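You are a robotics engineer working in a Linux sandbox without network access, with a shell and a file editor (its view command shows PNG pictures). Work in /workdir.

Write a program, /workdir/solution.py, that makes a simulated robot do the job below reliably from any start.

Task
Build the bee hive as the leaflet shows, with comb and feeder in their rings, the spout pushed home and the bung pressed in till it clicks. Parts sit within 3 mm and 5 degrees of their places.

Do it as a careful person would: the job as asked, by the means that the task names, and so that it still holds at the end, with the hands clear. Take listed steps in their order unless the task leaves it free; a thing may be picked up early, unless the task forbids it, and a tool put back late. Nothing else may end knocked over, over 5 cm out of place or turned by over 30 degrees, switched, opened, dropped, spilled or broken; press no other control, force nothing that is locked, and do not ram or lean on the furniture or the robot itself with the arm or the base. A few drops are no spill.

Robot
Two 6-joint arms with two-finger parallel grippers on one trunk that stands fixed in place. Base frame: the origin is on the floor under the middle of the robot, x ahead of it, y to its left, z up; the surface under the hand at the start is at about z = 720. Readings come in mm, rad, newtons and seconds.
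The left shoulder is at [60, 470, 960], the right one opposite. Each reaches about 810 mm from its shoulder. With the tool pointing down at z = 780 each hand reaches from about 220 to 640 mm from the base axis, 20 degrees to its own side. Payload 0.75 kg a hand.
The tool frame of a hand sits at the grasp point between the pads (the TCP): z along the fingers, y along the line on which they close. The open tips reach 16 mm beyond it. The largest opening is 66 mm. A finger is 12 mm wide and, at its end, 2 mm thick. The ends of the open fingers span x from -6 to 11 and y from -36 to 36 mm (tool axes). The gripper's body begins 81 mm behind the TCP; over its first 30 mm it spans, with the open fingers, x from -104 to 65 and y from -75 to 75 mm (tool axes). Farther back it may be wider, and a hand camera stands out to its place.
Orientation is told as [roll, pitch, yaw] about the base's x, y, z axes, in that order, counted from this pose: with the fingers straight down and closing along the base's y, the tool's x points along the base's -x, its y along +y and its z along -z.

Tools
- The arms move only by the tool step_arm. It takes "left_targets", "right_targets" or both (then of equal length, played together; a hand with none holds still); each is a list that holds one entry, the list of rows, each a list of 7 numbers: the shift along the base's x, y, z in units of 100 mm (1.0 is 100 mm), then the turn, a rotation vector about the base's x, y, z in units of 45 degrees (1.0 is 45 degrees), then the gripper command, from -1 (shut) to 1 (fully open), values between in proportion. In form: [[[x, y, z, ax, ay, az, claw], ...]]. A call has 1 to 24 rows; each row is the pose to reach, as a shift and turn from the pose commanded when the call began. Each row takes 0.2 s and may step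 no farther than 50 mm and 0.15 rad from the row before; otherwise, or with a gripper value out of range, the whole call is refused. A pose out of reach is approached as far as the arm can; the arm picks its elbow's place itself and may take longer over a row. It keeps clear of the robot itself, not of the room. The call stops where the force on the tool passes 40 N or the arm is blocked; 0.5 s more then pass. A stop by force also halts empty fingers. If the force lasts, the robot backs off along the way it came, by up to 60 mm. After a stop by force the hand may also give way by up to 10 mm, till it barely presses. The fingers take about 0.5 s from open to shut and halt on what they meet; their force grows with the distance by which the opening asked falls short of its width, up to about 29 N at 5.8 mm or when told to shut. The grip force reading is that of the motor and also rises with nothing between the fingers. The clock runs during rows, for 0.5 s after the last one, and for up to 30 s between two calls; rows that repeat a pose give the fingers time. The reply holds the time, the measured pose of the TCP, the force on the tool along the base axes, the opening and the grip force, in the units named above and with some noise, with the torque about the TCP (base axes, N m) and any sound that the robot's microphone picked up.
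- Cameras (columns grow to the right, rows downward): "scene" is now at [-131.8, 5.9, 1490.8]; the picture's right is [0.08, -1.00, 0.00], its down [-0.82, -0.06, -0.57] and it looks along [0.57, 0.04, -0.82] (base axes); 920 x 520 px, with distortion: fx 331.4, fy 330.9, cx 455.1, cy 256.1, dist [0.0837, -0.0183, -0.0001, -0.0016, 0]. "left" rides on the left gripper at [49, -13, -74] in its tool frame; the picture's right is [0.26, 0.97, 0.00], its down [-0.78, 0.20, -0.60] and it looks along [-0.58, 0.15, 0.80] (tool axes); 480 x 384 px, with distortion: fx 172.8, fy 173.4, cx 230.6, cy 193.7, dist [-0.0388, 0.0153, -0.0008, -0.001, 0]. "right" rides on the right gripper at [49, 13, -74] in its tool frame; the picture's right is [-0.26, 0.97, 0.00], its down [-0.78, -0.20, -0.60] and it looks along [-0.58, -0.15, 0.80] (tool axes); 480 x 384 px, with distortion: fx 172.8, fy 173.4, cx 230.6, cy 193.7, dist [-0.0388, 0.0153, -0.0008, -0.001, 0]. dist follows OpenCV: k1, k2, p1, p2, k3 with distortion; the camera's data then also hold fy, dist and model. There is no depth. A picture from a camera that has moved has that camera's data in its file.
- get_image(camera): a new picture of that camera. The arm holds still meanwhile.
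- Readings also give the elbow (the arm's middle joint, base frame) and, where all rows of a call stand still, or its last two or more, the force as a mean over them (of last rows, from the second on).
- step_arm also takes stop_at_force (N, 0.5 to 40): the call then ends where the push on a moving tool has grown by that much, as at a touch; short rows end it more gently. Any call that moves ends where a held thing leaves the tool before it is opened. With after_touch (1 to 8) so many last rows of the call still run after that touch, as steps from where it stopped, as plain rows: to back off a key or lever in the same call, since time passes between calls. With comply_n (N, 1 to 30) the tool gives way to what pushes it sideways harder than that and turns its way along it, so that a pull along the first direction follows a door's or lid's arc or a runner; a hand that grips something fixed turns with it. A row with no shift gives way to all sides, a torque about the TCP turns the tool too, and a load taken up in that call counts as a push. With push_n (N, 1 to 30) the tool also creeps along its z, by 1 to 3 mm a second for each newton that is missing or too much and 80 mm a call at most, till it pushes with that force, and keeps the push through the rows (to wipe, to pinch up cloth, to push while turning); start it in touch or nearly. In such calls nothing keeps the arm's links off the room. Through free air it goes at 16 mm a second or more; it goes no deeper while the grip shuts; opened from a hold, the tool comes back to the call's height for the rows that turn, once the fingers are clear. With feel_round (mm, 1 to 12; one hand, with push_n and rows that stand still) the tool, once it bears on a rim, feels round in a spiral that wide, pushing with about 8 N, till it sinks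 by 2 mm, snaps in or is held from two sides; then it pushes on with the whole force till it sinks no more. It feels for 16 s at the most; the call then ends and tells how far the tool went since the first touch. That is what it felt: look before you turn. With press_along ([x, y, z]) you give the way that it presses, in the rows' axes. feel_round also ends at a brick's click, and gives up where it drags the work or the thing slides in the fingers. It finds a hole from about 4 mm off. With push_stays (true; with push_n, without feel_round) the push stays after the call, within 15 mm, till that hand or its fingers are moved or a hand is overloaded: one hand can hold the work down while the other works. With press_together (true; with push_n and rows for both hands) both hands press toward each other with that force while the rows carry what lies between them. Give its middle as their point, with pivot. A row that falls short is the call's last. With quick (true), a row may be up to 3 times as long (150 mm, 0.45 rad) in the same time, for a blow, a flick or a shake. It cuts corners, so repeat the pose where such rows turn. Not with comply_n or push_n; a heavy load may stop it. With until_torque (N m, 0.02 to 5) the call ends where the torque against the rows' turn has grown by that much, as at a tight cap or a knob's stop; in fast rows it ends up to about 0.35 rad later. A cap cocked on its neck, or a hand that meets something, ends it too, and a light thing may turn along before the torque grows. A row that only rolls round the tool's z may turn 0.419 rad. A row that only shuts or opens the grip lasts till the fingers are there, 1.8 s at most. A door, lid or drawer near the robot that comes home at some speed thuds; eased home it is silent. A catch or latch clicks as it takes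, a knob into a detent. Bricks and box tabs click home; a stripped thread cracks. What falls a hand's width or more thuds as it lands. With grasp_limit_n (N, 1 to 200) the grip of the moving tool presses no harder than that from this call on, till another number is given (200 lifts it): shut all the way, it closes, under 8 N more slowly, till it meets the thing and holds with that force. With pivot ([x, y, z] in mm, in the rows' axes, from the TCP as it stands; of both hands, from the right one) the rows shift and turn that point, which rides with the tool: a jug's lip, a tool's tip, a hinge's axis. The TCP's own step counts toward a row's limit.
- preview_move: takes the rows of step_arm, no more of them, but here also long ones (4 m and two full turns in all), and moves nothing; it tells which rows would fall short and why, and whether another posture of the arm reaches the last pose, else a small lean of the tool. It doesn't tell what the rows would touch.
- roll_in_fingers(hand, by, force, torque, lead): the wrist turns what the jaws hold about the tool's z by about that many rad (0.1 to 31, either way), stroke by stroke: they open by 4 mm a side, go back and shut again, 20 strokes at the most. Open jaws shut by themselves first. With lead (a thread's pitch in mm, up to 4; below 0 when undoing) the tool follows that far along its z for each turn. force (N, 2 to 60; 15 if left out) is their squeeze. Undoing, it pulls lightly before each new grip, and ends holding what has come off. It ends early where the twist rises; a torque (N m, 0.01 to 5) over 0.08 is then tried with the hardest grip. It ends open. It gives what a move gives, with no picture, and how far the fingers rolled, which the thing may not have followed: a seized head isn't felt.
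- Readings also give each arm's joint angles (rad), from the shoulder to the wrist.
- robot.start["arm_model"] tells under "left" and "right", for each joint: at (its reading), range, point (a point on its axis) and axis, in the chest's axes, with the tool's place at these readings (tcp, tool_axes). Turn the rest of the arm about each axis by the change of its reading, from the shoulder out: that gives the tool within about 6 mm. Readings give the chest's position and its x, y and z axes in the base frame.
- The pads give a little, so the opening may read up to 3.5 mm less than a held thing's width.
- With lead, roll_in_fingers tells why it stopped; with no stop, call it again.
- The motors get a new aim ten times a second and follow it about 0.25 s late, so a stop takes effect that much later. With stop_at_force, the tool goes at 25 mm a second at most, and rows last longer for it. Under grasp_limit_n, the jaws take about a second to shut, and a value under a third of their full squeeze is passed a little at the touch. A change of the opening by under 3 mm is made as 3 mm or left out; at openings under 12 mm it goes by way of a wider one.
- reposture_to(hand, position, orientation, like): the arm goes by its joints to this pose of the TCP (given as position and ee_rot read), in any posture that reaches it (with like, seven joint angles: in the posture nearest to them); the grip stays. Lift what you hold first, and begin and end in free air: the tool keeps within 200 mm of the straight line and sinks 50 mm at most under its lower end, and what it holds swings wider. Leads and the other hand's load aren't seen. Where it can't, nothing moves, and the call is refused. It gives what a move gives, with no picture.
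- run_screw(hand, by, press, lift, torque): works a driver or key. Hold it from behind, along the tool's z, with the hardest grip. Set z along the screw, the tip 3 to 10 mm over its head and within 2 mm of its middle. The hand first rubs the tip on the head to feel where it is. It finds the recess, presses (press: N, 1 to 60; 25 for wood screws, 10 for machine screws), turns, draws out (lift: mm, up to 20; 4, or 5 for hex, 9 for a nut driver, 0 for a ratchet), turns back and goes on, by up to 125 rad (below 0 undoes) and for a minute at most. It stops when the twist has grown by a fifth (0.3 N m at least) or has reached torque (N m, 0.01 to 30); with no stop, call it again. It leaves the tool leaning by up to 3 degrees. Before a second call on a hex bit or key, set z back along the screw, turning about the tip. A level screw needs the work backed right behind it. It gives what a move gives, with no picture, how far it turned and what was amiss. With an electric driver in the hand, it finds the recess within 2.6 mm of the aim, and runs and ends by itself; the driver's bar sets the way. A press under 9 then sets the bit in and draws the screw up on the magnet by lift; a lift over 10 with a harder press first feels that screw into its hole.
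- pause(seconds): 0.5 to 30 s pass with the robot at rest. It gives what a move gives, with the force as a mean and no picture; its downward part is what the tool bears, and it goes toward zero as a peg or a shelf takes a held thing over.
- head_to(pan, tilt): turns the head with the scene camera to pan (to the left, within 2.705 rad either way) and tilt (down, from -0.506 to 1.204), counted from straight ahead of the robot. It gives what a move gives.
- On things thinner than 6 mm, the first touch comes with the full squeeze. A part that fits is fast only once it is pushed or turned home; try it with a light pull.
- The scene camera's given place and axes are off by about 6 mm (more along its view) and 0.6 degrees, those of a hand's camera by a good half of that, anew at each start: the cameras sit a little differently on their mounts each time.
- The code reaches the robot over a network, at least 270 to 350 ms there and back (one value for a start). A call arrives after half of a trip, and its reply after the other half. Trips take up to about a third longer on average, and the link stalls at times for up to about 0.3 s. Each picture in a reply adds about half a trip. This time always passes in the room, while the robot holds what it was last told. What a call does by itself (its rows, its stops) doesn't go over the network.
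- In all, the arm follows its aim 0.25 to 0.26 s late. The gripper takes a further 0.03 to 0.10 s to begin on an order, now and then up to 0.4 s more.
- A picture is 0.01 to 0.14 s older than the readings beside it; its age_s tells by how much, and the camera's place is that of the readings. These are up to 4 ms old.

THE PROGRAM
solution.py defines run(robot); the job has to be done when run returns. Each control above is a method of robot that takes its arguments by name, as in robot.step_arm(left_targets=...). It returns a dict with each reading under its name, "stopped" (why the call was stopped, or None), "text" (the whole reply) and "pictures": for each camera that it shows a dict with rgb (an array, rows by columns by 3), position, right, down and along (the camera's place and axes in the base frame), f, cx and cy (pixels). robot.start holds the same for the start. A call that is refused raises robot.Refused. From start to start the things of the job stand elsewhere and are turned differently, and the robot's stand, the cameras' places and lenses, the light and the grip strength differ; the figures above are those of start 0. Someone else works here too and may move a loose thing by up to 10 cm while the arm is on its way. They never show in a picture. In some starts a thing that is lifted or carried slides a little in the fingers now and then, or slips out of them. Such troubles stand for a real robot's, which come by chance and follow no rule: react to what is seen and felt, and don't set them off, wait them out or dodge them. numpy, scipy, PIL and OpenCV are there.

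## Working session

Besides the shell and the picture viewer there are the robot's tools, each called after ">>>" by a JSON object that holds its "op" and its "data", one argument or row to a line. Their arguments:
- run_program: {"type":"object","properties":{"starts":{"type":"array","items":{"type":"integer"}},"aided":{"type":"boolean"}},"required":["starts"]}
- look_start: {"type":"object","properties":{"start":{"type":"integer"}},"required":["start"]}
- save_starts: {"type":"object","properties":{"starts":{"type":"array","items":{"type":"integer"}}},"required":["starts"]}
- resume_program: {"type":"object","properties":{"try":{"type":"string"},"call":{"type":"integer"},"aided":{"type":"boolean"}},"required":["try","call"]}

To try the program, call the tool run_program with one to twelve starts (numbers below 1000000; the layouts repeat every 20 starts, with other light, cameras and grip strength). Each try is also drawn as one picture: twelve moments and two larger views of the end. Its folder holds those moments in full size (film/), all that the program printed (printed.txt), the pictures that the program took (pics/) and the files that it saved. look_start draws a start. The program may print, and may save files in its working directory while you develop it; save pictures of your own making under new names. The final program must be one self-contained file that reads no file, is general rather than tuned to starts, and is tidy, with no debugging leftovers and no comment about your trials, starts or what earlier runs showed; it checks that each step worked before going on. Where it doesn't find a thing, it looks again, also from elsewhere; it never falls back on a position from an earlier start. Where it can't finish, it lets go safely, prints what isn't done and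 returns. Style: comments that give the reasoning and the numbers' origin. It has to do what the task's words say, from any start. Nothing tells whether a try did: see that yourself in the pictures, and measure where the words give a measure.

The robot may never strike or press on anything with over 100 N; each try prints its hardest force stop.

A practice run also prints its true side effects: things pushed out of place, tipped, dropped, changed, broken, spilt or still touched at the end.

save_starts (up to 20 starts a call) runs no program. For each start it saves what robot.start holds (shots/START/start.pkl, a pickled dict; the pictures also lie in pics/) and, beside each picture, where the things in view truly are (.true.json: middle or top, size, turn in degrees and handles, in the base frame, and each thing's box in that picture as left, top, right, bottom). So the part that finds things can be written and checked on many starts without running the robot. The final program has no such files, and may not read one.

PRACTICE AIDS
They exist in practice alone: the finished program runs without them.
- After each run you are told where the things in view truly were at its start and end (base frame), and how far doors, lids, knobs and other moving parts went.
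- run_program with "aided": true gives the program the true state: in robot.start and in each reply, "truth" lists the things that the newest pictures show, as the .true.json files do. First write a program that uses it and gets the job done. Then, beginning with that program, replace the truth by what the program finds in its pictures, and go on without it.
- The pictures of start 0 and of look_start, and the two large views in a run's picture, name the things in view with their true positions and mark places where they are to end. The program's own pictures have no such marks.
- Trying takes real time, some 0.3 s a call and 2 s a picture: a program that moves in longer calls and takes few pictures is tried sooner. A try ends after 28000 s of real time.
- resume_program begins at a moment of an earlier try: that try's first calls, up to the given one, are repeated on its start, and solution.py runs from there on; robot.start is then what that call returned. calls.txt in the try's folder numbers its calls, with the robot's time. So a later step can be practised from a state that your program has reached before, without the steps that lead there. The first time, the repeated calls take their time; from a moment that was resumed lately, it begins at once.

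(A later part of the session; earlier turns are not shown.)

View /workdir/dev/v.png

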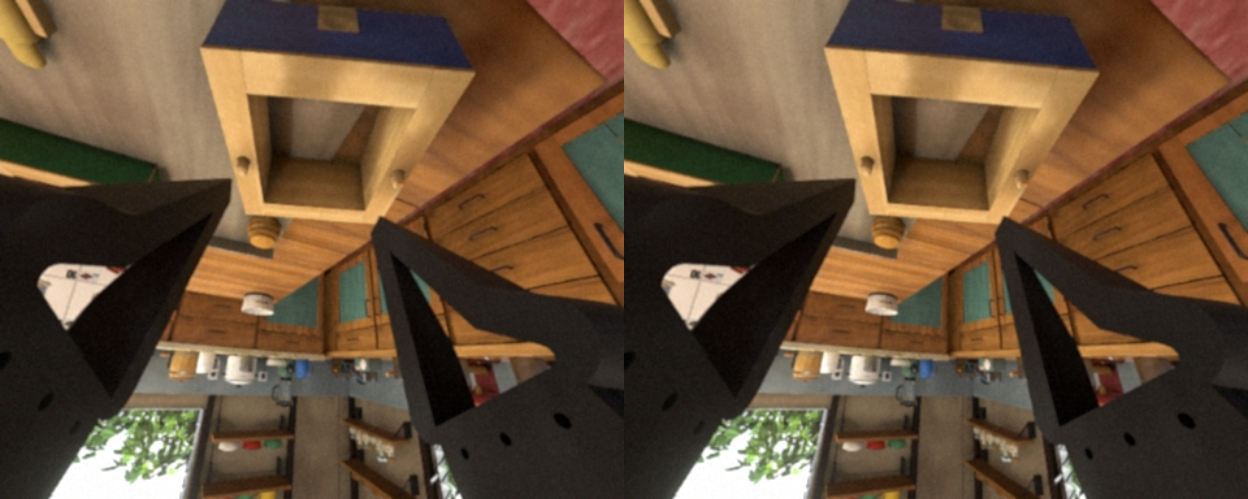

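```bash
cd /workdir/dev; sed -n 24,44p ../runs/038_start313/notes.txt | cut -c1-150; cat k36.py; python3 - <<'EOF'
from lib import *
R=Run('038_start313')
for e in R.tracks:
    if e['name']=='blue frame' and e['n']<100:
        w=R.world(e); cam=w.pose(e['cam']+' camera'); F=cam@e['T']
        print(e['n'],e['cam'],e['ok'],'prior',heading(w.pose('blue frame')[:3,0]).round(),w.pose('blue frame')[:3,3].round(),'fit',heading(F[:3,0]).round(),F[:3,3].round(),F[:3,2].round(2))
EOF
```

```text
[6]   track scene bung ok met 0.61 sc 0.53 sh 1.00 chi 0 r [  5.4  -3.2 -14.1] [ 0.3  2.6 -0.1]
[6] === step 0 survey t=10 cpu=11
[8]   track left blue frame FAIL met 0.29 sc 0.21 sh 0.96 chi -1 r [0. 0. 0.] [0. 0. 0.]
[8]   search left blue frame [(0.41, [329.0, 245.0, 724.0], 1), (0.35, [330.0, 246.0, 724.0], 1)]
[8]   track left blue frame FAIL met 0.35 sc 0.20 sh 0.93 chi -1 r [0. 0. 0.] [0. 0. 0.]
[8]   track left blue frame FAIL met 0.35 sc 0.21 sh 0.93 chi -1 r [0. 0. 0.] [0. 0. 0.]
[8]   track left blue frame ok met 0.32 sc 0.42 sh 0.91 chi 2 r [-1.5  2.2  1.3] [0.  0.9 5.8]
[8]   track left blue frame FAIL met 0.30 sc 0.40 sh 0.98 chi -1 r [0. 0. 0.] [0. 0. 0.]
[8]   track left blue frame FAIL met 0.26 sc 0.33 sh 0.46 chi -1 r [0. 0. 0.] [0. 0. 0.]
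[8]   track left blue frame FAIL met 0.33 sc 0.32 sh 0.46 chi -1 r [0. 0. 0.] [0. 0. 0.]
[8]   track left blue frame ok met 0.48 sc 0.33 sh 0.95 chi 1 r [ 1.3  5.6 -0.3] [-2.1 -1.4 -1.6]
[8]   track left blue frame FAIL met 0.29 sc 0.39 sh 0.89 chi -1 r [0. 0. 0.] [0. 0. 0.]
[10]   track left green frame ok met 0.62 sc 0.62 sh 0.94 chi 7 r [ 2.3 22.   0.2] [2.2 2.6 1.6]
[12]   track left floor ok met 0.57 sc 0.66 sh 0.96 chi 0 r [ 0.5 -0.3 -0.3] [ 0.   0.2 -0.1]
[15]   track left comb ok met 0.43 sc 0.48 sh 1.00 chi 1 r [-0.5  3.  -1.4] [ 0.1 -1.1  1.6]
[18]   track left spout ok met 0.56 sc 0.39 sh 1.00 chi 3 r [ 1.7 -0.3 -2.1] [ 1.4 -5.6  6. ]
[20]   track left bung ok met 0.59 sc 0.59 sh 1.00 chi 2 r [ 4.1 -0.8  0.2] [-0.2 -0.6  5.2]
[23]   track right lid ok met 0.54 sc 0.57 sh 0.99 chi 4 r [-4.4 10.8  1.6] [2.3 2.8 5.8]
[25]   track right first yellow frame ok met 0.61 sc 0.68 sh 0.96 chi 4 r [2.6 2.9 4.2] [0.3 1.  0.5]
[27]   track right second yellow frame ok met 0.63 sc 0.64 sh 1.00 chi 1 r [-1.9 -1.5 -0.7] [ 0.3 -0.   0.3]
[29]   track right floor ok met 0.64 sc 0.68 sh 0.94 chi 3 r [ 0.3 -2.9 -1.4] [-0.1  0.1  0.4]
"""all candidates of look_for: k36.py run:n:name ..."""
from lib import *
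last={}
f0=Sight.fit
def fit(s,*a):
    r=f0(s,*a); last['met']=max(last.get('met',0),r[3]); return r
Sight.fit=fit
t0=World.track
def trk(w,p,name,*a):
    last.clear(); ok=t0(w,p,name,*a); c=apply(w.pose(name),SHAPES[name].centre)
    print('     ',ok,'met %.2f sc %.2f tilt %d off %d'%(last['met'],w.score(p,name),np.degrees(np.arccos(np.clip(w.pose(name)[2,2],-1,1))),norm(c-TR['centre'])),c.round()); return ok
World.track=trk
for a in sys.argv[1:]:
    run,n,name=a.split(':'); n=int(n); R=Run(run); e=[e for e in R.tracks if e['n']==n and e['name']==name][0]
    st=[s for s in R.log if s['kind']=='state' and s['n']<=n][-1]; j=Job.__new__(Job); j.__dict__.update(pickle.loads(st['state'])); j.world=w=R.world(e); j.fallen=set()
    TR=[t for c in R.log if c['kind']=='call' and c['n']<=n for t in c['rep'].get('truth') or [] if name.split()[0] in t['name']][-1]
    print(a,'true tilt',round(TR['tilt']),TR['centre']); j.look_for(R.pic(n),name,[(w.pose(name)[:3,3],130)])
6 scene True prior 111.0 [354. 238. 728.] fit 110.0 [353. 236. 730.] [-0.    0.01  1.  ]
8 left False prior 110.0 [353. 239. 728.] fit 114.0 [333. 245. 722.] [-0.02 -0.    1.  ]
8 left False prior 113.0 [329. 245. 724.] fit 113.0 [329. 244. 725.] [0.   0.03 1.  ]
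8 left False prior 113.0 [329. 245. 724.] fit 113.0 [329. 244. 725.] [0.   0.03 1.  ]
8 left True prior 108.0 [330. 246. 724.] fit 114.0 [328. 244. 725.] [-0.01  0.02  1.  ]
8 left False prior 108.0 [330. 246. 724.] fit 111.0 [361. 250. 722.] [-0.35 -0.04  0.94]
8 left False prior 110.0 [351. 139. 728.] fit 113.0 [351. 138. 731.] [0.01 0.03 1.  ]
8 left False prior 110.0 [351. 139. 728.] fit 114.0 [377. 134. 744.] [-0.46  0.07  0.88]
8 left True prior -66.0 [326. 243. 724.] fit -67.0 [331. 245. 724.] [0.02 0.04 1.  ]
8 left False prior -66.0 [326. 243. 724.] fit -66.0 [328. 244. 726.] [-0.01  0.01  1.  ]
92 left True prior 111.0 [337. 250. 729.] fit 111.0 [338. 249. 728.] [-0.01 -0.    1.  ]
```

```bash
cd /workdir/dev; ./n.sh 038_start316 279 300 | head -20; ./n.sh 038_start318 215 232 | head -12;  grep -c "no clear way" ../runs/0{27,28,36,37}*/notes.txt | grep -v ":0"; grep -h "^.[0-9]*. plan" ../runs/0{27,28,36,37,38}*/notes.txt | awk '{for(i=1;i<=NF;i++) if($i=="G") {c=$(i-1); if (c>2) print $3,$4,c}}' | sort | uniq -c | sort -k1nr | head -30
```

```text
[279] === step 10 ('lid',) t=645 cpu=57
[279]   miss lid [-134.8 -438.6 -206.3] 28.11
[279] plan lid right 0.26 G [ 3. 49. 34.] z [ 0.  0. -1.] goal [ 589. -347.  725.]
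[279] plan lid right 3.68 G [-8. 49. 29.] z [ 0.77 -0.   -0.64] goal [418.  79. 932.]
[279] SETBACK no clear way for the right arm
[280] === step 10 ('lid',) t=645 cpu=57
[282]   miss lid [-134.8 -438.6 -205.9] 28.16
[282] plan lid right 0.26 G [ 3. 49. 34.] z [ 0.  0. -1.] goal [ 589. -347.  726.]
[282] plan lid right 0.26 G [ 3. 49. 34.] z [ 0.  0. -1.] goal [ 589. -347.  726.]
[282] plan lid right 0.37 G [ 3. 49. 34.] z [ 0.  0. -1.] goal [ 589. -347.  726.]
[287] grip right (0, 200) 17.50 32.40
[293] grip right (32.2,) 31.70 0.10
[296]   track right lid FAIL met 0.42 sc 0.60 sh 1.00 chi 40 r [-0.2 -4.2  9.5] [-11.1  -1.1   0. ]
[296]   search right lid [(0.29, [601.0, -347.0, 724.0], 1), (0.29, [601.0, -345.0, 724.0], 1)]
[296]   track right lid FAIL met 0.42 sc 0.60 sh 1.00 chi 40 r [ 1.3  4.5 13.5] [-12.5  -5.    2.1]
[296]   track right lid FAIL met 0.42 sc 0.60 sh 1.00 chi 39 r [-0.6  4.6 13.5] [-12.5  -5.    2.1]
[296] plan lid right 0.48 G [ -3. -49.  34.] z [-0.  0. -1.] goal [ 596. -347.  737.]
[296] plan lid right 1.05 G [ 3. 49. 35.] z [-0.64  0.   -0.77] goal [418.  79. 932.]
[219]   settle right False [-0.1 -0.3 -1.2]
[220] grip right (0, 200) 17.40 32.70
[221] SETBACK no clear way for the left arm
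[227]   track right blue frame FAIL met 0.39 sc 0.01 sh 0.14 chi -1
[231]   to_go green frame [-0.5  0.4  6.9]
[232]   to_go green frame [-0.3  0.7 -0.3]
../runs/028_start58/notes.txt:1
      3 feeder right 2.65
      3 feeder right 2.95
      3 lid right 2.63
      2 bung right 2.06
      2 feeder right 2.04
      2 feeder right 2.43
      2 spout right 2.59
      2 spout right 2.63
      2 spout right 3.67
      1 bung left 2.05
      1 bung left 2.41
      1 bung right 2.44
      1 feeder left 2.50
      1 feeder right 2.60
      1 lid right 2.12
      1 lid right 2.16
      1 lid right 2.60
      1 lid right 2.65
      1 lid right 2.70
      1 lid right 3.04
      1 lid right 3.68
      1 spout left 2.51
      1 spout right 2.18
      1 spout right 2.19
      1 spout right 2.23
      1 spout right 2.57
      1 spout right 3.55
      1 spout right 3.72
      1 spout right 3.93
      1 spout right 3.96
```

```bash
cd /workdir; grep -HE "grip (left|right) \([0-9.]+,\)" runs/0{27,28,29,30,36,37,38}*/notes.txt | grep -v "(0,)" | awk '$NF>1' | sed 's#runs/##; s#/notes.txt##' | head -40
```

```text
038_start312:[50] grip right (27.6,) 27.40 30.80
```

```bash
cd /workdir/dev; cat > t.py <<'EOF'
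from ed import *
sub('f_rig.py','''        self.shunned = []       # the arms' postures at the setbacks of the present step
''','''        self.shunned = []       # the arms' postures at the setbacks of the present step
        self.barred = []        # pairs of a side and a posture to which this step has found no way
        self.span = dict.fromkeys(SIDES, 0)     # the opening at which each hand last shut on something
''')
sub('f_rig.py','''        if any(q is None for q in path):
            return np.inf
        q = np.array(path) - self.world.error(side)
''','''        if any(q is None for q in path) or any(
                hand == side and np.abs(path - q).max(1).min() < 0.15 for hand, q in self.barred):
            return np.inf
        q = np.array(path) - self.world.error(side)
''')
sub('f_rig.py','''        self.drive(side, self.route(side, goal), hold=1)
''','''        try:
            self.drive(side, self.route(side, goal), hold=1)
        except NoWay:
            if goal is not None:
                self.barred.append((side, goal))
            raise
''')
sub('f_rig.py','''        self.command(side, [self.aim[side]], hold=2, grasp_limit_n=force)
''','''        self.command(side, [self.aim[side]], hold=2, grasp_limit_n=force)
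        self.span[side] = self.world.opening[side] * (opening == 0)

    def unclasp(self, side):
        """Opens the fingers till they press on nothing.

        A part may have slid up between their roots, where it holds them less far
        apart. So they open beyond the width at which they shut on it.
        """
        for _ in range(4):
            self.grip(side, min(max(self.world.opening[side], self.span[side]) + CLEAR, FULL_OPENING))
            if self.reply[f'{side}_gripper_force'] < 5:
                return
        raise Setback(f'the {side} hand does not come free')
''')
sub('f_rig.py','''ROOM = 15.0     # mm kept between a travelling hand and everything else
''','''ROOM = 15.0     # mm kept between a travelling hand and everything else
CLEAR = 13.5    # mm by which the fingers open to let go: 3.5 for the pads' give and 5 a side
''')
sub('g_job.py',"        self.grip(side, min(self.world.opening[side] + 13.5, FULL_OPENING))\n","        self.unclasp(side)\n")
sub('g_job.py',"world.opening[worker] + 13.5","world.opening[worker] + CLEAR")
sub('g_job.py',"self.grip(side, min(world.opening[side] + 14, FULL_OPENING))","self.unclasp(side)",2)
sub('g_job.py',"        self.shunned = []\n        for _ in range(ATTEMPTS)","        self.shunned, self.barred = [], []\n        for _ in range(ATTEMPTS)")
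sub('g_job.py',"""        self.chocks = self.world.pose('spout')
""","""        self.chocks = self.world.pose('spout')
        self.inspected.discard('blue frame')    # its entrance is best told with calibrated arms
""")
sub('dev/lib.py',"j.shunned=[];","j.shunned=[]; j.barred=[];")
EOF
python3 t.py; grep -n "span" ../src/f_rig.py | head -20; time bash mock.sh | cut -c1-220 | grep -c "lid:.[0-9]*$"; cat o1 o2 | grep FAIL
```

```text
75:        self.span = dict.fromkeys(SIDES, 0)     # the opening at which each hand last shut on something
254:        self.span[side] = self.world.opening[side] * (opening == 0)
263:            self.grip(side, min(max(self.world.opening[side], self.span[side]) + CLEAR, FULL_OPENING))
327:        span = self.world.opening[side] if self.held(side) else self.asked[side]
330:        ends = [self.clearance(side, [q], obstacles, span, load) for q in (start, goal)]
345:            if (self.clearance(side, across, obstacles, span, load) >= min(ROOM, max(ends) - 2, level + min(ends) - 2)
346:                    and all(self.clearance(side, leg, obstacles, span, load) >= min(ROOM, end - 2)
20
real	4m0.091s
user	7m49.499s
sys	0m0.159s
```

```bash
cd /workdir; cp -r src src_034; cd dev; python3 mk.py; python3 -c "import ast;ast.parse(open('/workdir/solution.py').read())"
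```

```text
(no output)
```

>>> {"op": "run_program", "data": {
  "starts": [312,320,321,322,323,324,325,326,327,328,329,336],
  "aided": true
}}

```text
start 312: the program ran to its end; ended at 258 s after 85 calls; force stops 0; side effects: none; picture: runs/039_start312/film.png
truly, at the start (base frame, mm): hive floor middle [553.0, -52.0, 738.0], turned -80.0 degrees; wax comb middle [628.0, 258.0, 744.0], turned 99.0 degrees; blue brood frame middle [412.0, 363.0, 762.0], turned 93.0 degrees; entrance spout middle [425.0, 120.0, 739.0], turned -91.0 degrees; green riser frame middle [587.0, 113.0, 756.0], turned -91.0 degrees; yellow honey frame middle [402.0, -293.0, 753.0], turned 161.0 degrees; yellow honey frame middle [398.0, -559.0, 753.0], turned 87.0 degrees; orange feeder middle [366.0, -121.0, 734.0], turned 28.0 degrees; hive lid middle [563.0, -482.0, 744.0], turned -90.0 degrees; cork bung middle [565.0, -191.0, 734.0], turned -162.0 degrees; honey board middle [487.0, -403.0, 735.0], turned -90.0 degrees; brood board middle [513.0, 194.0, 735.0], turned -91.0 degrees; corn mill crank middle [510.0, -779.0, 905.0], turned to -0.0 degrees (shut 0.0, open 360.0)
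truly, at the end (base frame, mm): 
truly, parts that move: corn mill crank turns from 0 (shut) to 360 (open) degrees: -0 at the start, -0 to -0 on the way, -0 at the end
Setback: the feeder slips from the fingers
Setback: no better place for the feeder
Setback: no better place for the feeder
Setback: no better place for the feeder
Setback: no better place for the feeder
Setback: no better place for the feeder
Not done: making room, the floor, the comb, the blue frame, the spout, the green frame, the first yellow frame, the second yellow frame, the feeder, the lid, the bung
real 317 s, cpu 53 s, calls 85 | [84] SETBACK no better place for the feeder

start 320: the program ran to its end; ended at 863 s after 391 calls; force stops 0; side effects: none; picture: runs/039_start320/film.png
truly, at the start (base frame, mm): hive floor middle [509.0, 53.0, 738.0], turned 38.0 degrees; wax comb middle [582.0, 379.0, 744.0], turned 74.0 degrees; blue brood frame middle [426.0, 515.0, 762.0], turned 117.0 degrees; entrance spout middle [403.0, 266.0, 739.0], turned -92.0 degrees; green riser frame middle [565.0, 257.0, 756.0], turned -92.0 degrees; yellow honey frame middle [556.0, -146.0, 753.0], turned -89.0 degrees; yellow honey frame middle [401.0, -309.0, 753.0], turned -89.0 degrees; orange feeder middle [348.0, 22.0, 734.0], turned -127.0 degrees; hive lid middle [558.0, -346.0, 744.0], turned -101.0 degrees; cork bung middle [333.0, -184.0, 742.0], turned -111.0 degrees; brood board middle [492.0, 339.0, 735.0], turned -92.0 degrees; honey board middle [483.0, -227.0, 735.0], turned -89.0 degrees
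truly, at the end (base frame, mm): hive floor middle [403.0, 60.0, 738.0], turned -143.0 degrees; blue brood frame middle [412.0, 48.0, 781.0], turned -143.0 degrees; entrance spout middle [370.0, 102.0, 768.0], turned -143.0 degrees; green riser frame middle [412.0, 48.0, 834.0], turned -143.0 degrees; yellow honey frame middle [412.0, 48.0, 876.0], turned 37.0 degrees; yellow honey frame middle [413.0, 47.0, 916.0], turned -143.0 degrees; hive lid middle [412.0, 47.0, 947.0], turned -142.0 degrees; cork bung middle [412.0, 47.0, 949.0], turned 167.0 degrees; corn mill crank middle [510.0, -629.0, 905.0], turned to -0.0 degrees (shut 0.0, open 360.0); brood board middle [492.0, 339.0, 735.0], turned -92.0 degrees
truly, parts that move: corn mill crank turns from 0 (shut) to 360 (open) degrees: -0 at the start, -0 to -0 on the way, -0 at the end
The hive is built.
real 1596 s, cpu 89 s, calls 391 | [390]   miss bung [-0.1 -0.1 -0. ] 0.32

start 321: the program ran to its end; ended at 911 s after 400 calls; force stops 0; side effects: none; picture: runs/039_start321/film.png
truly, at the start (base frame, mm): hive floor middle [513.0, -39.0, 738.0], turned -90.0 degrees; wax comb middle [577.0, 289.0, 744.0], turned 177.0 degrees; blue brood frame middle [421.0, 400.0, 761.0], turned 111.0 degrees; entrance spout middle [379.0, 148.0, 739.0], turned -91.0 degrees; green riser frame middle [513.0, 139.0, 756.0], turned 154.0 degrees; yellow honey frame middle [540.0, -197.0, 753.0], turned 88.0 degrees; yellow honey frame middle [384.0, -314.0, 753.0], turned 95.0 degrees; orange feeder middle [648.0, -96.0, 734.0], turned 117.0 degrees; hive lid middle [426.0, -479.0, 743.0], turned -82.0 degrees; cork bung middle [393.0, -95.0, 734.0], turned -122.0 degrees; brood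 board middle [468.0, 221.0, 735.0], turned -91.0 degrees; honey board middle [488.0, -315.0, 735.0], turned -92.0 degrees
truly, at the end (base frame, mm): hive floor middle [395.0, -31.0, 738.0], turned -150.0 degrees; blue brood frame middle [403.0, -44.0, 781.0], turned -150.0 degrees; entrance spout middle [369.0, 16.0, 768.0], turned -151.0 degrees; green riser frame middle [403.0, -44.0, 834.0], turned -150.0 degrees; yellow honey frame middle [404.0, -44.0, 876.0], turned 30.0 degrees; yellow honey frame middle [405.0, -44.0, 916.0], turned -150.0 degrees; hive lid middle [405.0, -44.0, 947.0], turned 30.0 degrees; cork bung middle [405.0, -44.0, 949.0], turned -123.0 degrees; corn mill crank middle [510.0, -729.0, 905.0], turned to -0.0 degrees (shut 0.0, open 360.0); honey board middle [488.0, -315.0, 735.0], turned -92.0 degrees
truly, parts that move: corn mill crank turns from 0 (shut) to 360 (open) degrees: -0 at the start, -0 to -0 on the way, -0 at the end
Setback: the second yellow frame is not where it was
The hive is built.
real 1548 s, cpu 93 s, calls 400 | [399]   miss bung [-0.   0.1 -0.4] 0.14

start 322: the program ran to its end; ended at 770 s after 333 calls; force stops 0; side effects: none; picture: runs/039_start322/film.png
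truly, at the start (base frame, mm): hive floor middle [477.0, -47.0, 738.0], turned -110.0 degrees; wax comb middle [585.0, 308.0, 744.0], turned 74.0 degrees; blue brood frame middle [397.0, 325.0, 763.0], turned 44.0 degrees; entrance spout middle [402.0, 201.0, 739.0], turned -97.0 degrees; green riser frame middle [562.0, 177.0, 756.0], turned -97.0 degrees; yellow honey frame middle [553.0, -234.0, 753.0], turned -85.0 degrees; yellow honey frame middle [386.0, -499.0, 752.0], turned 6.0 degrees; orange feeder middle [612.0, -112.0, 734.0], turned -74.0 degrees; hive lid middle [566.0, -393.0, 744.0], turned -85.0 degrees; cork bung middle [393.0, -237.0, 742.0], turned -70.0 degrees; honey board middle [485.0, -320.0, 735.0], turned -85.0 degrees; brood board middle [497.0, 265.0, 735.0], turned -97.0 degrees
truly, at the end (base frame, mm): hive floor middle [394.0, -11.0, 738.0], turned -145.0 degrees; blue brood frame middle [402.0, -23.0, 781.0], turned -145.0 degrees; entrance spout middle [363.0, 33.0, 768.0], turned -145.0 degrees; green riser frame middle [402.0, -23.0, 834.0], turned -145.0 degrees; yellow honey frame middle [402.0, -22.0, 876.0], turned 35.0 degrees; yellow honey frame middle [402.0, -22.0, 916.0], turned -145.0 degrees; hive lid middle [402.0, -21.0, 947.0], turned 35.0 degrees; cork bung middle [402.0, -21.0, 949.0], turned -109.0 degrees; corn mill crank middle [510.0, -729.0, 905.0], turned to -0.0 degrees (shut 0.0, open 360.0); honey board middle [485.0, -320.0, 735.0], turned -85.0 degrees
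truly, parts that move: corn mill crank turns from 0 (shut) to 360 (open) degrees: -0 at the start, -0 to -0 on the way, -0 at the end
The hive is built.
real 1410 s, cpu 80 s, calls 333 | [332]   miss bung [ 0.1 -0.1 -0.6] 0.23

start 323: the program ran to its end; ended at 782 s after 343 calls; force stops 0; side effects: none; picture: runs/039_start323/film.png
truly, at the start (base frame, mm): hive floor middle [496.0, -38.0, 738.0], turned -20.0 degrees; wax comb middle [564.0, 322.0, 744.0], turned -179.0 degrees; blue brood frame middle [440.0, 357.0, 763.0], turned -118.0 degrees; entrance spout middle [399.0, 191.0, 739.0], turned -90.0 degrees; green riser frame middle [561.0, 186.0, 756.0], turned -90.0 degrees; yellow honey frame middle [566.0, -228.0, 753.0], turned -90.0 degrees; yellow honey frame middle [410.0, -327.0, 753.0], turned -96.0 degrees; orange feeder middle [499.0, -491.0, 734.0], turned -118.0 degrees; hive lid middle [565.0, -388.0, 744.0], turned -90.0 degrees; cork bung middle [375.0, -82.0, 734.0], turned 140.0 degrees; brood board middle [486.0, 266.0, 735.0], turned -90.0 degrees; honey board middle [491.0, -307.0, 735.0], turned -90.0 degrees
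truly, at the end (base frame, mm): hive floor middle [398.0, -7.0, 738.0], turned -151.0 degrees; blue brood frame middle [405.0, -21.0, 781.0], turned -150.0 degrees; entrance spout middle [371.0, 39.0, 768.0], turned -150.0 degrees; green riser frame middle [405.0, -21.0, 834.0], turned -150.0 degrees; yellow honey frame middle [404.0, -21.0, 916.0], turned 30.0 degrees; yellow honey frame middle [405.0, -21.0, 876.0], turned 30.0 degrees; hive lid middle [405.0, -22.0, 947.0], turned 30.0 degrees; cork bung middle [405.0, -22.0, 949.0], turned 102.0 degrees; corn mill crank middle [510.0, -729.0, 905.0], turned to -0.0 degrees (shut 0.0, open 360.0)
truly, parts that move: corn mill crank turns from 0 (shut) to 360 (open) degrees: -0 at the start, -0 to -0 on the way, -0 at the end
The hive is built.
real 1395 s, cpu 82 s, calls 343 | [342]   miss bung [-0.   0.1 -0.7] 0.34

start 324: the program ran to its end; ended at 832 s after 369 calls; force stops 0; side effects: none; picture: runs/039_start324/film.png
truly, at the start (base frame, mm): hive floor middle [413.0, -52.0, 738.0], turned 79.0 degrees; wax comb middle [574.0, 292.0, 744.0], turned -175.0 degrees; blue brood frame middle [395.0, 329.0, 763.0], turned 23.0 degrees; entrance spout middle [357.0, 177.0, 739.0], turned -95.0 degrees; green riser frame middle [477.0, 137.0, 756.0], turned -94.0 degrees; yellow honey frame middle [514.0, -255.0, 753.0], turned -173.0 degrees; yellow honey frame middle [356.0, -454.0, 753.0], turned -90.0 degrees; orange feeder middle [370.0, -172.0, 734.0], turned -176.0 degrees; hive lid middle [514.0, -455.0, 744.0], turned -90.0 degrees; cork bung middle [279.0, -101.0, 734.0], turned 81.0 degrees; brood board middle [451.0, 244.0, 735.0], turned -95.0 degrees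; honey board middle [440.0, -375.0, 735.0], turned -90.0 degrees
truly, at the end (base frame, mm): hive floor middle [363.0, -62.0, 738.0], turned -145.0 degrees; blue brood frame middle [371.0, -75.0, 781.0], turned -145.0 degrees; entrance spout middle [332.0, -19.0, 768.0], turned -145.0 degrees; green riser frame middle [371.0, -75.0, 834.0], turned -146.0 degrees; yellow honey frame middle [372.0, -75.0, 916.0], turned -146.0 degrees; yellow honey frame middle [372.0, -75.0, 876.0], turned 34.0 degrees; hive lid middle [372.0, -75.0, 947.0], turned 34.0 degrees; cork bung middle [372.0, -75.0, 949.0], turned 77.0 degrees; corn mill crank middle [460.0, -779.0, 905.0], turned to -0.0 degrees (shut 0.0, open 360.0); honey board middle [440.0, -375.0, 735.0], turned -90.0 degrees
truly, parts that move: corn mill crank turns from 0 (shut) to 360 (open) degrees: -0 at the start, -0 to -0 on the way, -0 at the end
The hive is built.
real 1462 s, cpu 86 s, calls 369 | [368]   miss bung [ 0.1  0.  -0.5] 0.24

start 325: the program ran to its end; ended at 1002 s after 438 calls; force stops 0; side effects: none; picture: runs/039_start325/film.png
truly, at the start (base frame, mm): hive floor middle [498.0, 43.0, 738.0], turned 75.0 degrees; wax comb middle [595.0, 417.0, 744.0], turned -156.0 degrees; blue brood frame middle [400.0, 468.0, 762.0], turned -135.0 degrees; entrance spout middle [401.0, 228.0, 739.0], turned -87.0 degrees; green riser frame middle [538.0, 265.0, 756.0], turned 149.0 degrees; yellow honey frame middle [527.0, -134.0, 753.0], turned 161.0 degrees; yellow honey frame middle [375.0, -378.0, 753.0], turned 118.0 degrees; orange feeder middle [352.0, -78.0, 742.0], turned 75.0 degrees; hive lid middle [563.0, -319.0, 744.0], turned 75.0 degrees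; cork bung middle [342.0, -177.0, 742.0], turned 104.0 degrees; brood board middle [484.0, 308.0, 735.0], turned -87.0 degrees; honey board middle [493.0, -222.0, 735.0], turned -90.0 degrees
truly, at the end (base frame, mm): hive floor middle [388.0, 55.0, 738.0], turned -152.0 degrees; blue brood frame middle [395.0, 41.0, 781.0], turned -152.0 degrees; entrance spout middle [363.0, 102.0, 768.0], turned -152.0 degrees; green riser frame middle [395.0, 41.0, 834.0], turned 27.0 degrees; yellow honey frame middle [395.0, 41.0, 876.0], turned -153.0 degrees; yellow honey frame middle [395.0, 41.0, 916.0], turned 27.0 degrees; hive lid middle [396.0, 41.0, 947.0], turned 27.0 degrees; cork bung middle [396.0, 41.0, 949.0], turned 24.0 degrees; corn mill crank middle [510.0, -629.0, 905.0], turned to -0.0 degrees (shut 0.0, open 360.0); brood board middle [484.0, 308.0, 735.0], turned -86.0 degrees
truly, parts that move: corn mill crank turns from 0 (shut) to 360 (open) degrees: -0 at the start, -0 to -0 on the way, -0 at the end
Setback: the blue frame does not go into its place
The hive is built.
real 1824 s, cpu 99 s, calls 438 | [437]   miss bung [ 0.  -0.  -0.3] 0.09

start 326: the program ran to its end; ended at 867 s after 385 calls; force stops 0; side effects: none; picture: runs/039_start326/film.png
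truly, at the start (base frame, mm): hive floor middle [534.0, -65.0, 738.0], turned -77.0 degrees; wax comb middle [597.0, 294.0, 744.0], turned 86.0 degrees; blue brood frame middle [360.0, 377.0, 762.0], turned 7.0 degrees; entrance spout middle [410.0, 174.0, 739.0], turned -89.0 degrees; green riser frame middle [572.0, 172.0, 756.0], turned -89.0 degrees; yellow honey frame middle [558.0, -261.0, 753.0], turned -94.0 degrees; yellow honey frame middle [389.0, -394.0, 753.0], turned 80.0 degrees; orange feeder middle [346.0, -280.0, 742.0], turned -75.0 degrees; hive lid middle [549.0, -421.0, 744.0], turned -94.0 degrees; cork bung middle [386.0, -99.0, 734.0], turned -8.0 degrees; brood board middle [496.0, 251.0, 735.0], turned -89.0 degrees; honey board middle [479.0, -336.0, 735.0], turned -94.0 degrees
truly, at the end (base frame, mm): hive floor middle [395.0, -29.0, 738.0], turned -145.0 degrees; blue brood frame middle [404.0, -41.0, 781.0], turned -145.0 degrees; entrance spout middle [364.0, 15.0, 768.0], turned -145.0 degrees; green riser frame middle [404.0, -41.0, 834.0], turned -145.0 degrees; yellow honey frame middle [404.0, -41.0, 876.0], turned -145.0 degrees; yellow honey frame middle [404.0, -41.0, 916.0], turned -146.0 degrees; hive lid middle [405.0, -40.0, 947.0], turned -146.0 degrees; cork bung middle [405.0, -40.0, 949.0], turned 74.0 degrees; corn mill crank middle [510.0, -729.0, 905.0], turned to -0.0 degrees (shut 0.0, open 360.0); honey board middle [479.0, -336.0, 735.0], turned -94.0 degrees
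truly, parts that move: corn mill crank turns from 0 (shut) to 360 (open) degrees: -0 at the start, -0 to -0 on the way, -0 at the end
Setback: the right arm stopped in row 5 (right hand): the held thing left the tool; the commanded pose is now the measured one
The hive is built.
real 1484 s, cpu 83 s, calls 385 | [384]   miss bung [-0.  -0.2 -0.3] 0.12

start 327: the program ran to its end; ended at 855 s after 368 calls; force stops 0; side effects: none; picture: runs/039_start327/film.png
truly, at the start (base frame, mm): hive floor middle [507.0, -42.0, 738.0], turned 29.0 degrees; wax comb middle [603.0, 289.0, 744.0], turned 19.0 degrees; blue brood frame middle [395.0, 275.0, 763.0], turned -60.0 degrees; entrance spout middle [414.0, 150.0, 739.0], turned -87.0 degrees; green riser frame middle [576.0, 153.0, 756.0], turned -87.0 degrees; yellow honey frame middle [570.0, -235.0, 753.0], turned -90.0 degrees; yellow honey frame middle [412.0, -395.0, 753.0], turned -90.0 degrees; orange feeder middle [345.0, -194.0, 742.0], turned 92.0 degrees; hive lid middle [570.0, -395.0, 744.0], turned -90.0 degrees; cork bung middle [310.0, -392.0, 734.0], turned -150.0 degrees; honey board middle [495.0, -315.0, 735.0], turned -90.0 degrees; brood board middle [497.0, 230.0, 735.0], turned -87.0 degrees
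truly, at the end (base frame, mm): hive floor middle [408.0, -32.0, 738.0], turned -142.0 degrees; blue brood frame middle [416.0, -43.0, 781.0], turned -142.0 degrees; entrance spout middle [374.0, 10.0, 768.0], turned -142.0 degrees; green riser frame middle [416.0, -43.0, 834.0], turned -142.0 degrees; yellow honey frame middle [416.0, -43.0, 876.0], turned -142.0 degrees; yellow honey frame middle [416.0, -43.0, 916.0], turned 38.0 degrees; hive lid middle [416.0, -42.0, 947.0], turned 38.0 degrees; cork bung middle [416.0, -42.0, 949.0], turned 11.0 degrees; corn mill crank middle [510.0, -729.0, 905.0], turned to -0.0 degrees (shut 0.0, open 360.0); honey board middle [495.0, -315.0, 735.0], turned -90.0 degrees
truly, parts that move: corn mill crank turns from 0 (shut) to 360 (open) degrees: -0 at the start, -0 to -0 on the way, -0 at the end
Setback: the right arm stopped in row 10 (right hand): the held thing left the tool; the commanded pose is now the measured one
The hive is built.
real 1534 s, cpu 90 s, calls 368 | [367]   miss bung [ 0.1  0.  -0.7] 0.20

start 328: the program ran to its end; ended at 877 s after 377 calls; force stops 0; side effects: none; picture: runs/039_start328/film.png
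truly, at the start (base frame, mm): hive floor middle [511.0, -92.0, 738.0], turned 154.0 degrees; wax comb middle [570.0, 260.0, 744.0], turned -120.0 degrees; blue brood frame middle [396.0, 309.0, 763.0], turned 171.0 degrees; entrance spout middle [390.0, 149.0, 739.0], turned -99.0 degrees; green riser frame middle [553.0, 141.0, 756.0], turned 161.0 degrees; yellow honey frame middle [571.0, -332.0, 753.0], turned -88.0 degrees; yellow honey frame middle [419.0, -498.0, 753.0], turned -88.0 degrees; orange feeder middle [677.0, -165.0, 734.0], turned 82.0 degrees; hive lid middle [586.0, -553.0, 744.0], turned 3.0 degrees; cork bung middle [329.0, -109.0, 734.0], turned -179.0 degrees; honey board middle [499.0, -415.0, 735.0], turned -88.0 degrees; brood board middle [488.0, 211.0, 735.0], turned -99.0 degrees; corn mill crank middle [510.0, -779.0, 905.0], turned to -0.0 degrees (shut 0.0, open 360.0)
truly, at the end (base frame, mm): hive floor middle [406.0, -95.0, 738.0], turned -146.0 degrees; blue brood frame middle [415.0, -107.0, 781.0], turned -145.0 degrees; entrance spout middle [376.0, -50.0, 768.0], turned -147.0 degrees; green riser frame middle [415.0, -106.0, 834.0], turned -145.0 degrees; yellow honey frame middle [416.0, -106.0, 876.0], turned -145.0 degrees; yellow honey frame middle [416.0, -107.0, 916.0], turned 35.0 degrees; hive lid middle [416.0, -107.0, 947.0], turned 35.0 degrees; cork bung middle [416.0, -107.0, 949.0], turned -180.0 degrees; corn mill crank middle [510.0, -779.0, 905.0], turned to -0.0 degrees (shut 0.0, open 360.0); honey board middle [499.0, -415.0, 735.0], turned -88.0 degrees
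truly, parts that move: corn mill crank turns from 0 (shut) to 360 (open) degrees: -0 at the start, -0 to -0 on the way, -0 at the end; mailer left inner wall turns from 90 (shut) to 0 (open) degrees: 0 at the start, 0 to 0 on the way, 0 at the end; mailer right inner wall turns from 90 (shut) to 0 (open) degrees: 0 at the start, 0 to 0 on the way, 0 at the end
The hive is built.
real 1539 s, cpu 103 s, calls 377 | [376]   miss bung [ 0.1 -0.2 -0.4] 0.36

start 329: the program ran to its end; ended at 816 s after 361 calls; force stops 0; side effects: none; picture: runs/039_start329/film.png
truly, at the start (base frame, mm): hive floor middle [552.0, -5.0, 738.0], turned -58.0 degrees; wax comb middle [597.0, 346.0, 744.0], turned -91.0 degrees; blue brood frame middle [425.0, 335.0, 763.0], turned -69.0 degrees; entrance spout middle [433.0, 192.0, 739.0], turned -91.0 degrees; green riser frame middle [595.0, 186.0, 756.0], turned -91.0 degrees; yellow honey frame middle [581.0, -223.0, 753.0], turned -93.0 degrees; yellow honey frame middle [381.0, -393.0, 753.0], turned -159.0 degrees; orange feeder middle [347.0, -87.0, 734.0], turned 172.0 degrees; hive lid middle [563.0, -396.0, 744.0], turned 84.0 degrees; cork bung middle [491.0, -156.0, 742.0], turned 168.0 degrees; honey board middle [502.0, -299.0, 735.0], turned -93.0 degrees; brood board middle [521.0, 267.0, 735.0], turned -91.0 degrees
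truly, at the end (base frame, mm): hive floor middle [414.0, -11.0, 738.0], turned -143.0 degrees; blue brood frame middle [423.0, -24.0, 781.0], turned -143.0 degrees; entrance spout middle [381.0, 30.0, 768.0], turned -143.0 degrees; green riser frame middle [423.0, -24.0, 834.0], turned -143.0 degrees; yellow honey frame middle [423.0, -24.0, 916.0], turned -143.0 degrees; yellow honey frame middle [423.0, -24.0, 876.0], turned 37.0 degrees; hive lid middle [423.0, -25.0, 947.0], turned 37.0 degrees; cork bung middle [423.0, -25.0, 949.0], turned 127.0 degrees; corn mill crank middle [510.0, -729.0, 905.0], turned to -0.0 degrees (shut 0.0, open 360.0)
truly, parts that move: corn mill crank turns from 0 (shut) to 360 (open) degrees: -0 at the start, -0 to -0 on the way, -0 at the end
The hive is built.
real 1389 s, cpu 81 s, calls 361 | [360]   miss bung [ 0.2 -0.2 -0.3] 0.67

start 336: the program ran to its end; ended at 867 s after 383 calls; force stops 0; side effects: none; picture: runs/039_start336/film.png
truly, at the start (base frame, mm): hive floor middle [542.0, 76.0, 738.0], turned -97.0 degrees; wax comb middle [585.0, 377.0, 744.0], turned 110.0 degrees; blue brood frame middle [463.0, 426.0, 763.0], turned 6.0 degrees; entrance spout middle [382.0, 264.0, 739.0], turned -95.0 degrees; green riser frame middle [497.0, 267.0, 756.0], turned 84.0 degrees; yellow honey frame middle [563.0, -100.0, 753.0], turned 157.0 degrees; yellow honey frame middle [390.0, -316.0, 753.0], turned -94.0 degrees; orange feeder middle [415.0, -164.0, 742.0], turned 168.0 degrees; hive lid middle [589.0, -348.0, 742.0], turned -168.0 degrees; cork bung middle [306.0, -128.0, 734.0], turned -55.0 degrees; honey board middle [505.0, -175.0, 735.0], turned -92.0 degrees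; brood board middle [475.0, 331.0, 735.0], turned -95.0 degrees
truly, at the end (base frame, mm): hive floor middle [407.0, 85.0, 738.0], turned -136.0 degrees; blue brood frame middle [418.0, 74.0, 781.0], turned -136.0 degrees; entrance spout middle [370.0, 123.0, 768.0], turned -136.0 degrees; green riser frame middle [417.0, 73.0, 834.0], turned 44.0 degrees; yellow honey frame middle [418.0, 73.0, 876.0], turned -136.0 degrees; yellow honey frame middle [418.0, 73.0, 916.0], turned -136.0 degrees; hive lid middle [418.0, 73.0, 947.0], turned 44.0 degrees; cork bung middle [418.0, 73.0, 949.0], turned -15.0 degrees; corn mill crank middle [510.0, -629.0, 905.0], turned to -0.0 degrees (shut 0.0, open 360.0); brood board middle [475.0, 331.0, 735.0], turned -95.0 degrees
truly, parts that move: corn mill crank turns from 0 (shut) to 360 (open) degrees: -0 at the start, -0 to -0 on the way, -0 at the end
Setback: no clear way for the right arm
The hive is built.
real 1584 s, cpu 85 s, calls 383 | [382]   miss bung [-0.1  0.1  0.1] 0.40
```

```bash
cd /workdir; ls; ls dev; wc -l src/*.py; cd dev; ./n.sh 039_start312 30 90 | head -120
```

```text
dev
pics
runs
shots
solution.py
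src
src_022
src_024
src_025
src_026
src_027
src_028
src_029
src_030
src_031
src_032
src_033
src_034
start0
all.py
bot.py
built.py
c1.py
c2.py
c2.sh
cal007.pkl
d1.py
d10.py
d2.py
d3.py
d4.py
d5.py
d6.py
d7.py
d8.py
d9.py
drops.py
e1.py
e1_005_start3.pkl
e1_005_start7.pkl
e2.py
e3.py
ed.py
f1.py
f2.py
f3.py
f4.py
feat.pkl
fits_0.pkl
fits_1.pkl
fs.py
g1.pkl
g1.py
g2.pkl
g2.py
g3.py
g4.py
g5.py
g6.py
g7.py
h1.py
h2.py
h3.py
h4.py
i1
i2
k1.py
k10.py
k11.py
k12.py
k13.py
k14.py
k15.py
k16.py
k17.py
k18.py
k19.py
k2.py
k20.py
k21.py
k22.py
k22_0.txt
k23.py
k24.py
k25.py
k26.py
k27.py
k28.py
k29.py
k3.py
k30.py
k30.txt
k30b.txt
k31.py
k32.py
k33.py
k34.py
k35.py
k36.py
k37.py
k38.py
k39.pkl
k39.py
k4.py
k40.py
k41.py
k42.py
k43.py
k44.py
k45.py
k46.py
k46_0.pkl
k46_1.pkl
k47.py
k48.py
k49.py
k5.py
k6.py
k7.py
k8.py
k9.py
kin.py
lag.pkl
lib.py
m0.png
m1.py
m12.png
m16.png
m2.py
m3.py
m4.png
m4.py
m8.png
mk.py
mock.py
mock.sh
mont.py
n.sh
o1
o2
p2.py
p3.py
p4.py
p5.py
p6.py
plot.py
probe_lib.py
rp.py
rq.py
s1.py
s2.py
s3.py
sb.sh
show.py
t.py
t2.py
t3.py
v.png
v2.png
vis0.py
wrap.py
x1.py
x2.py
x3.py
   171 src/a_geom.py
   257 src/b_shapes.py
   206 src/c_vision.py
    91 src/d_arm.py
   372 src/e_world.py
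   396 src/f_rig.py
  1029 src/g_job.py
  2522 total
[33]   search scene bung [(0.36, [557.0, -190.0, 724.0], 1), (0.35, [557.0, -188.0, 724.0], 1)]
[33] === step 1 clear_site t=97 cpu=20
[33] plan feeder right 0.00 G [ 2.  2. 27.] z [ 0.  0. -1.] goal [ 361. -120.  720.]
[33] plan feeder right 0.00 G [ 2.  2. 27.] z [ 0.  0. -1.] goal [ 547. -286.  728.]
[33] plan feeder right 0.00 G [ 2.  2. 27.] z [ 0.  0. -1.] goal [ 532. -346.  728.]
[33] plan feeder right 0.02 G [ 3.  3. 26.] z [-0.13 -0.11 -0.98] goal [ 352. -421.  728.]
[33] plan feeder left 0.59 G [-1.  1. 27.] z [ 0.25 -0.43 -0.87] goal [472. 224. 728.]
[33] plan feeder left 0.51 G [-1.  1. 27.] z [ 0.25 -0.43 -0.87] goal [472.  74. 728.]
[42]   settle right False [-1.2 -0.3 -0.8]
[43] grip right (0, 200) 31.50 33.00
[48] SETBACK the feeder slips from the fingers
[52]   track right feeder FAIL met 0.27 sc 0.08 sh 0.34 chi -1
[52]   track right feeder FAIL met 0.28 sc 0.07 sh 0.35 chi -1
[52]   track right feeder FAIL met 0.22 sc 0.24 sh 0.73 chi -1
[55] grip right (45.0,) 45.20 0.20
[58]   search scene feeder [(0.36, [414.0, -67.0, 724.0], 1), (0.35, [414.0, -67.0, 724.0], 1)]
[58]   search scene bung [(0.36, [557.0, -189.0, 724.0], 1), (0.35, [556.0, -187.0, 724.0], 1)]
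[58] === step 1 clear_site t=147 cpu=24
[60]   track left feeder FAIL met 0.19 sc 0.24 sh 1.00 chi -1
[60]   search left feeder [(0.31, [439.0, -72.0, 752.0], -1), (0.3, [439.0, -72.0, 752.0], -1)]
[62]   search left feeder [(0.33, [449.0, -62.0, 739.0], 0), (0.32, [441.0, -76.0, 752.0], -1)]
[65]   search left feeder [(0.25, [441.0, -69.0, 752.0], -1), (0.25, [441.0, -69.0, 752.0], -1)]
[65]   track left feeder FAIL met 0.25 sc 0.25 sh 1.00 chi -1
[65]   track left feeder FAIL met 0.26 sc 0.25 sh 1.00 chi -1
[68]   search left feeder [(0.42, [440.0, -72.0, 752.0], -1), (0.41, [439.0, -72.0, 752.0], -1)]
[68]   track left feeder FAIL met 0.24 sc 0.27 sh 1.00 chi -1
[68]   track left feeder FAIL met 0.24 sc 0.26 sh 1.00 chi -1
[68]   track left feeder FAIL met 0.27 sc 0.36 sh 1.00 chi -1
[68]   track left feeder FAIL met 0.29 sc 0.35 sh 1.00 chi -1
[68] plan feeder right 1.00 G [-2.  2.  2.] z [-0.  0.  1.] goal [442. -72. 748.]
[68] SETBACK no better place for the feeder
[70]   search scene feeder [(0.35, [414.0, -66.0, 724.0], 1), (0.35, [414.0, -66.0, 724.0], 1)]
[70]   search scene bung [(0.36, [557.0, -189.0, 724.0], 1), (0.35, [557.0, -190.0, 724.0], 1)]
[70] === step 1 clear_site t=204 cpu=46
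[72] plan feeder right 1.00 G [-2.  2.  2.] z [-0.  0.  1.] goal [442. -73. 748.]
[72] SETBACK no better place for the feeder
[74]   search scene feeder [(0.35, [414.0, -67.0, 724.0], 1), (0.35, [414.0, -67.0, 724.0], 1)]
[74]   search scene bung [(0.35, [557.0, -189.0, 724.0], 1), (0.34, [557.0, -187.0, 724.0], 1)]
[74] === step 1 clear_site t=217 cpu=48
[76] plan feeder right 1.04 G [-2.  2.  2.] z [-0.  0.  1.] goal [443. -74. 747.]
[76] SETBACK no better place for the feeder
[78]   search scene feeder [(0.36, [414.0, -67.0, 724.0], 1), (0.35, [414.0, -67.0, 724.0], 1)]
[78]   search scene bung [(0.35, [557.0, -190.0, 724.0], 1), (0.34, [557.0, -188.0, 724.0], 1)]
[78] === step 1 clear_site t=231 cpu=50
[80] plan feeder right 1.02 G [-2.  2.  2.] z [-0.  0.  1.] goal [443. -75. 748.]
[80] SETBACK no better place for the feeder
[82]   search scene feeder [(0.36, [414.0, -68.0, 724.0], 1), (0.36, [414.0, -68.0, 724.0], 1)]
[82]   search scene bung [(0.35, [557.0, -190.0, 724.0], 1), (0.35, [557.0, -189.0, 724.0], 1)]
[82] === step 1 clear_site t=244 cpu=52
[84] plan feeder right 1.00 G [-2.  2.  2.] z [-0.  0.  1.] goal [443. -75. 748.]
[84] SETBACK no better place for the feeder
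```

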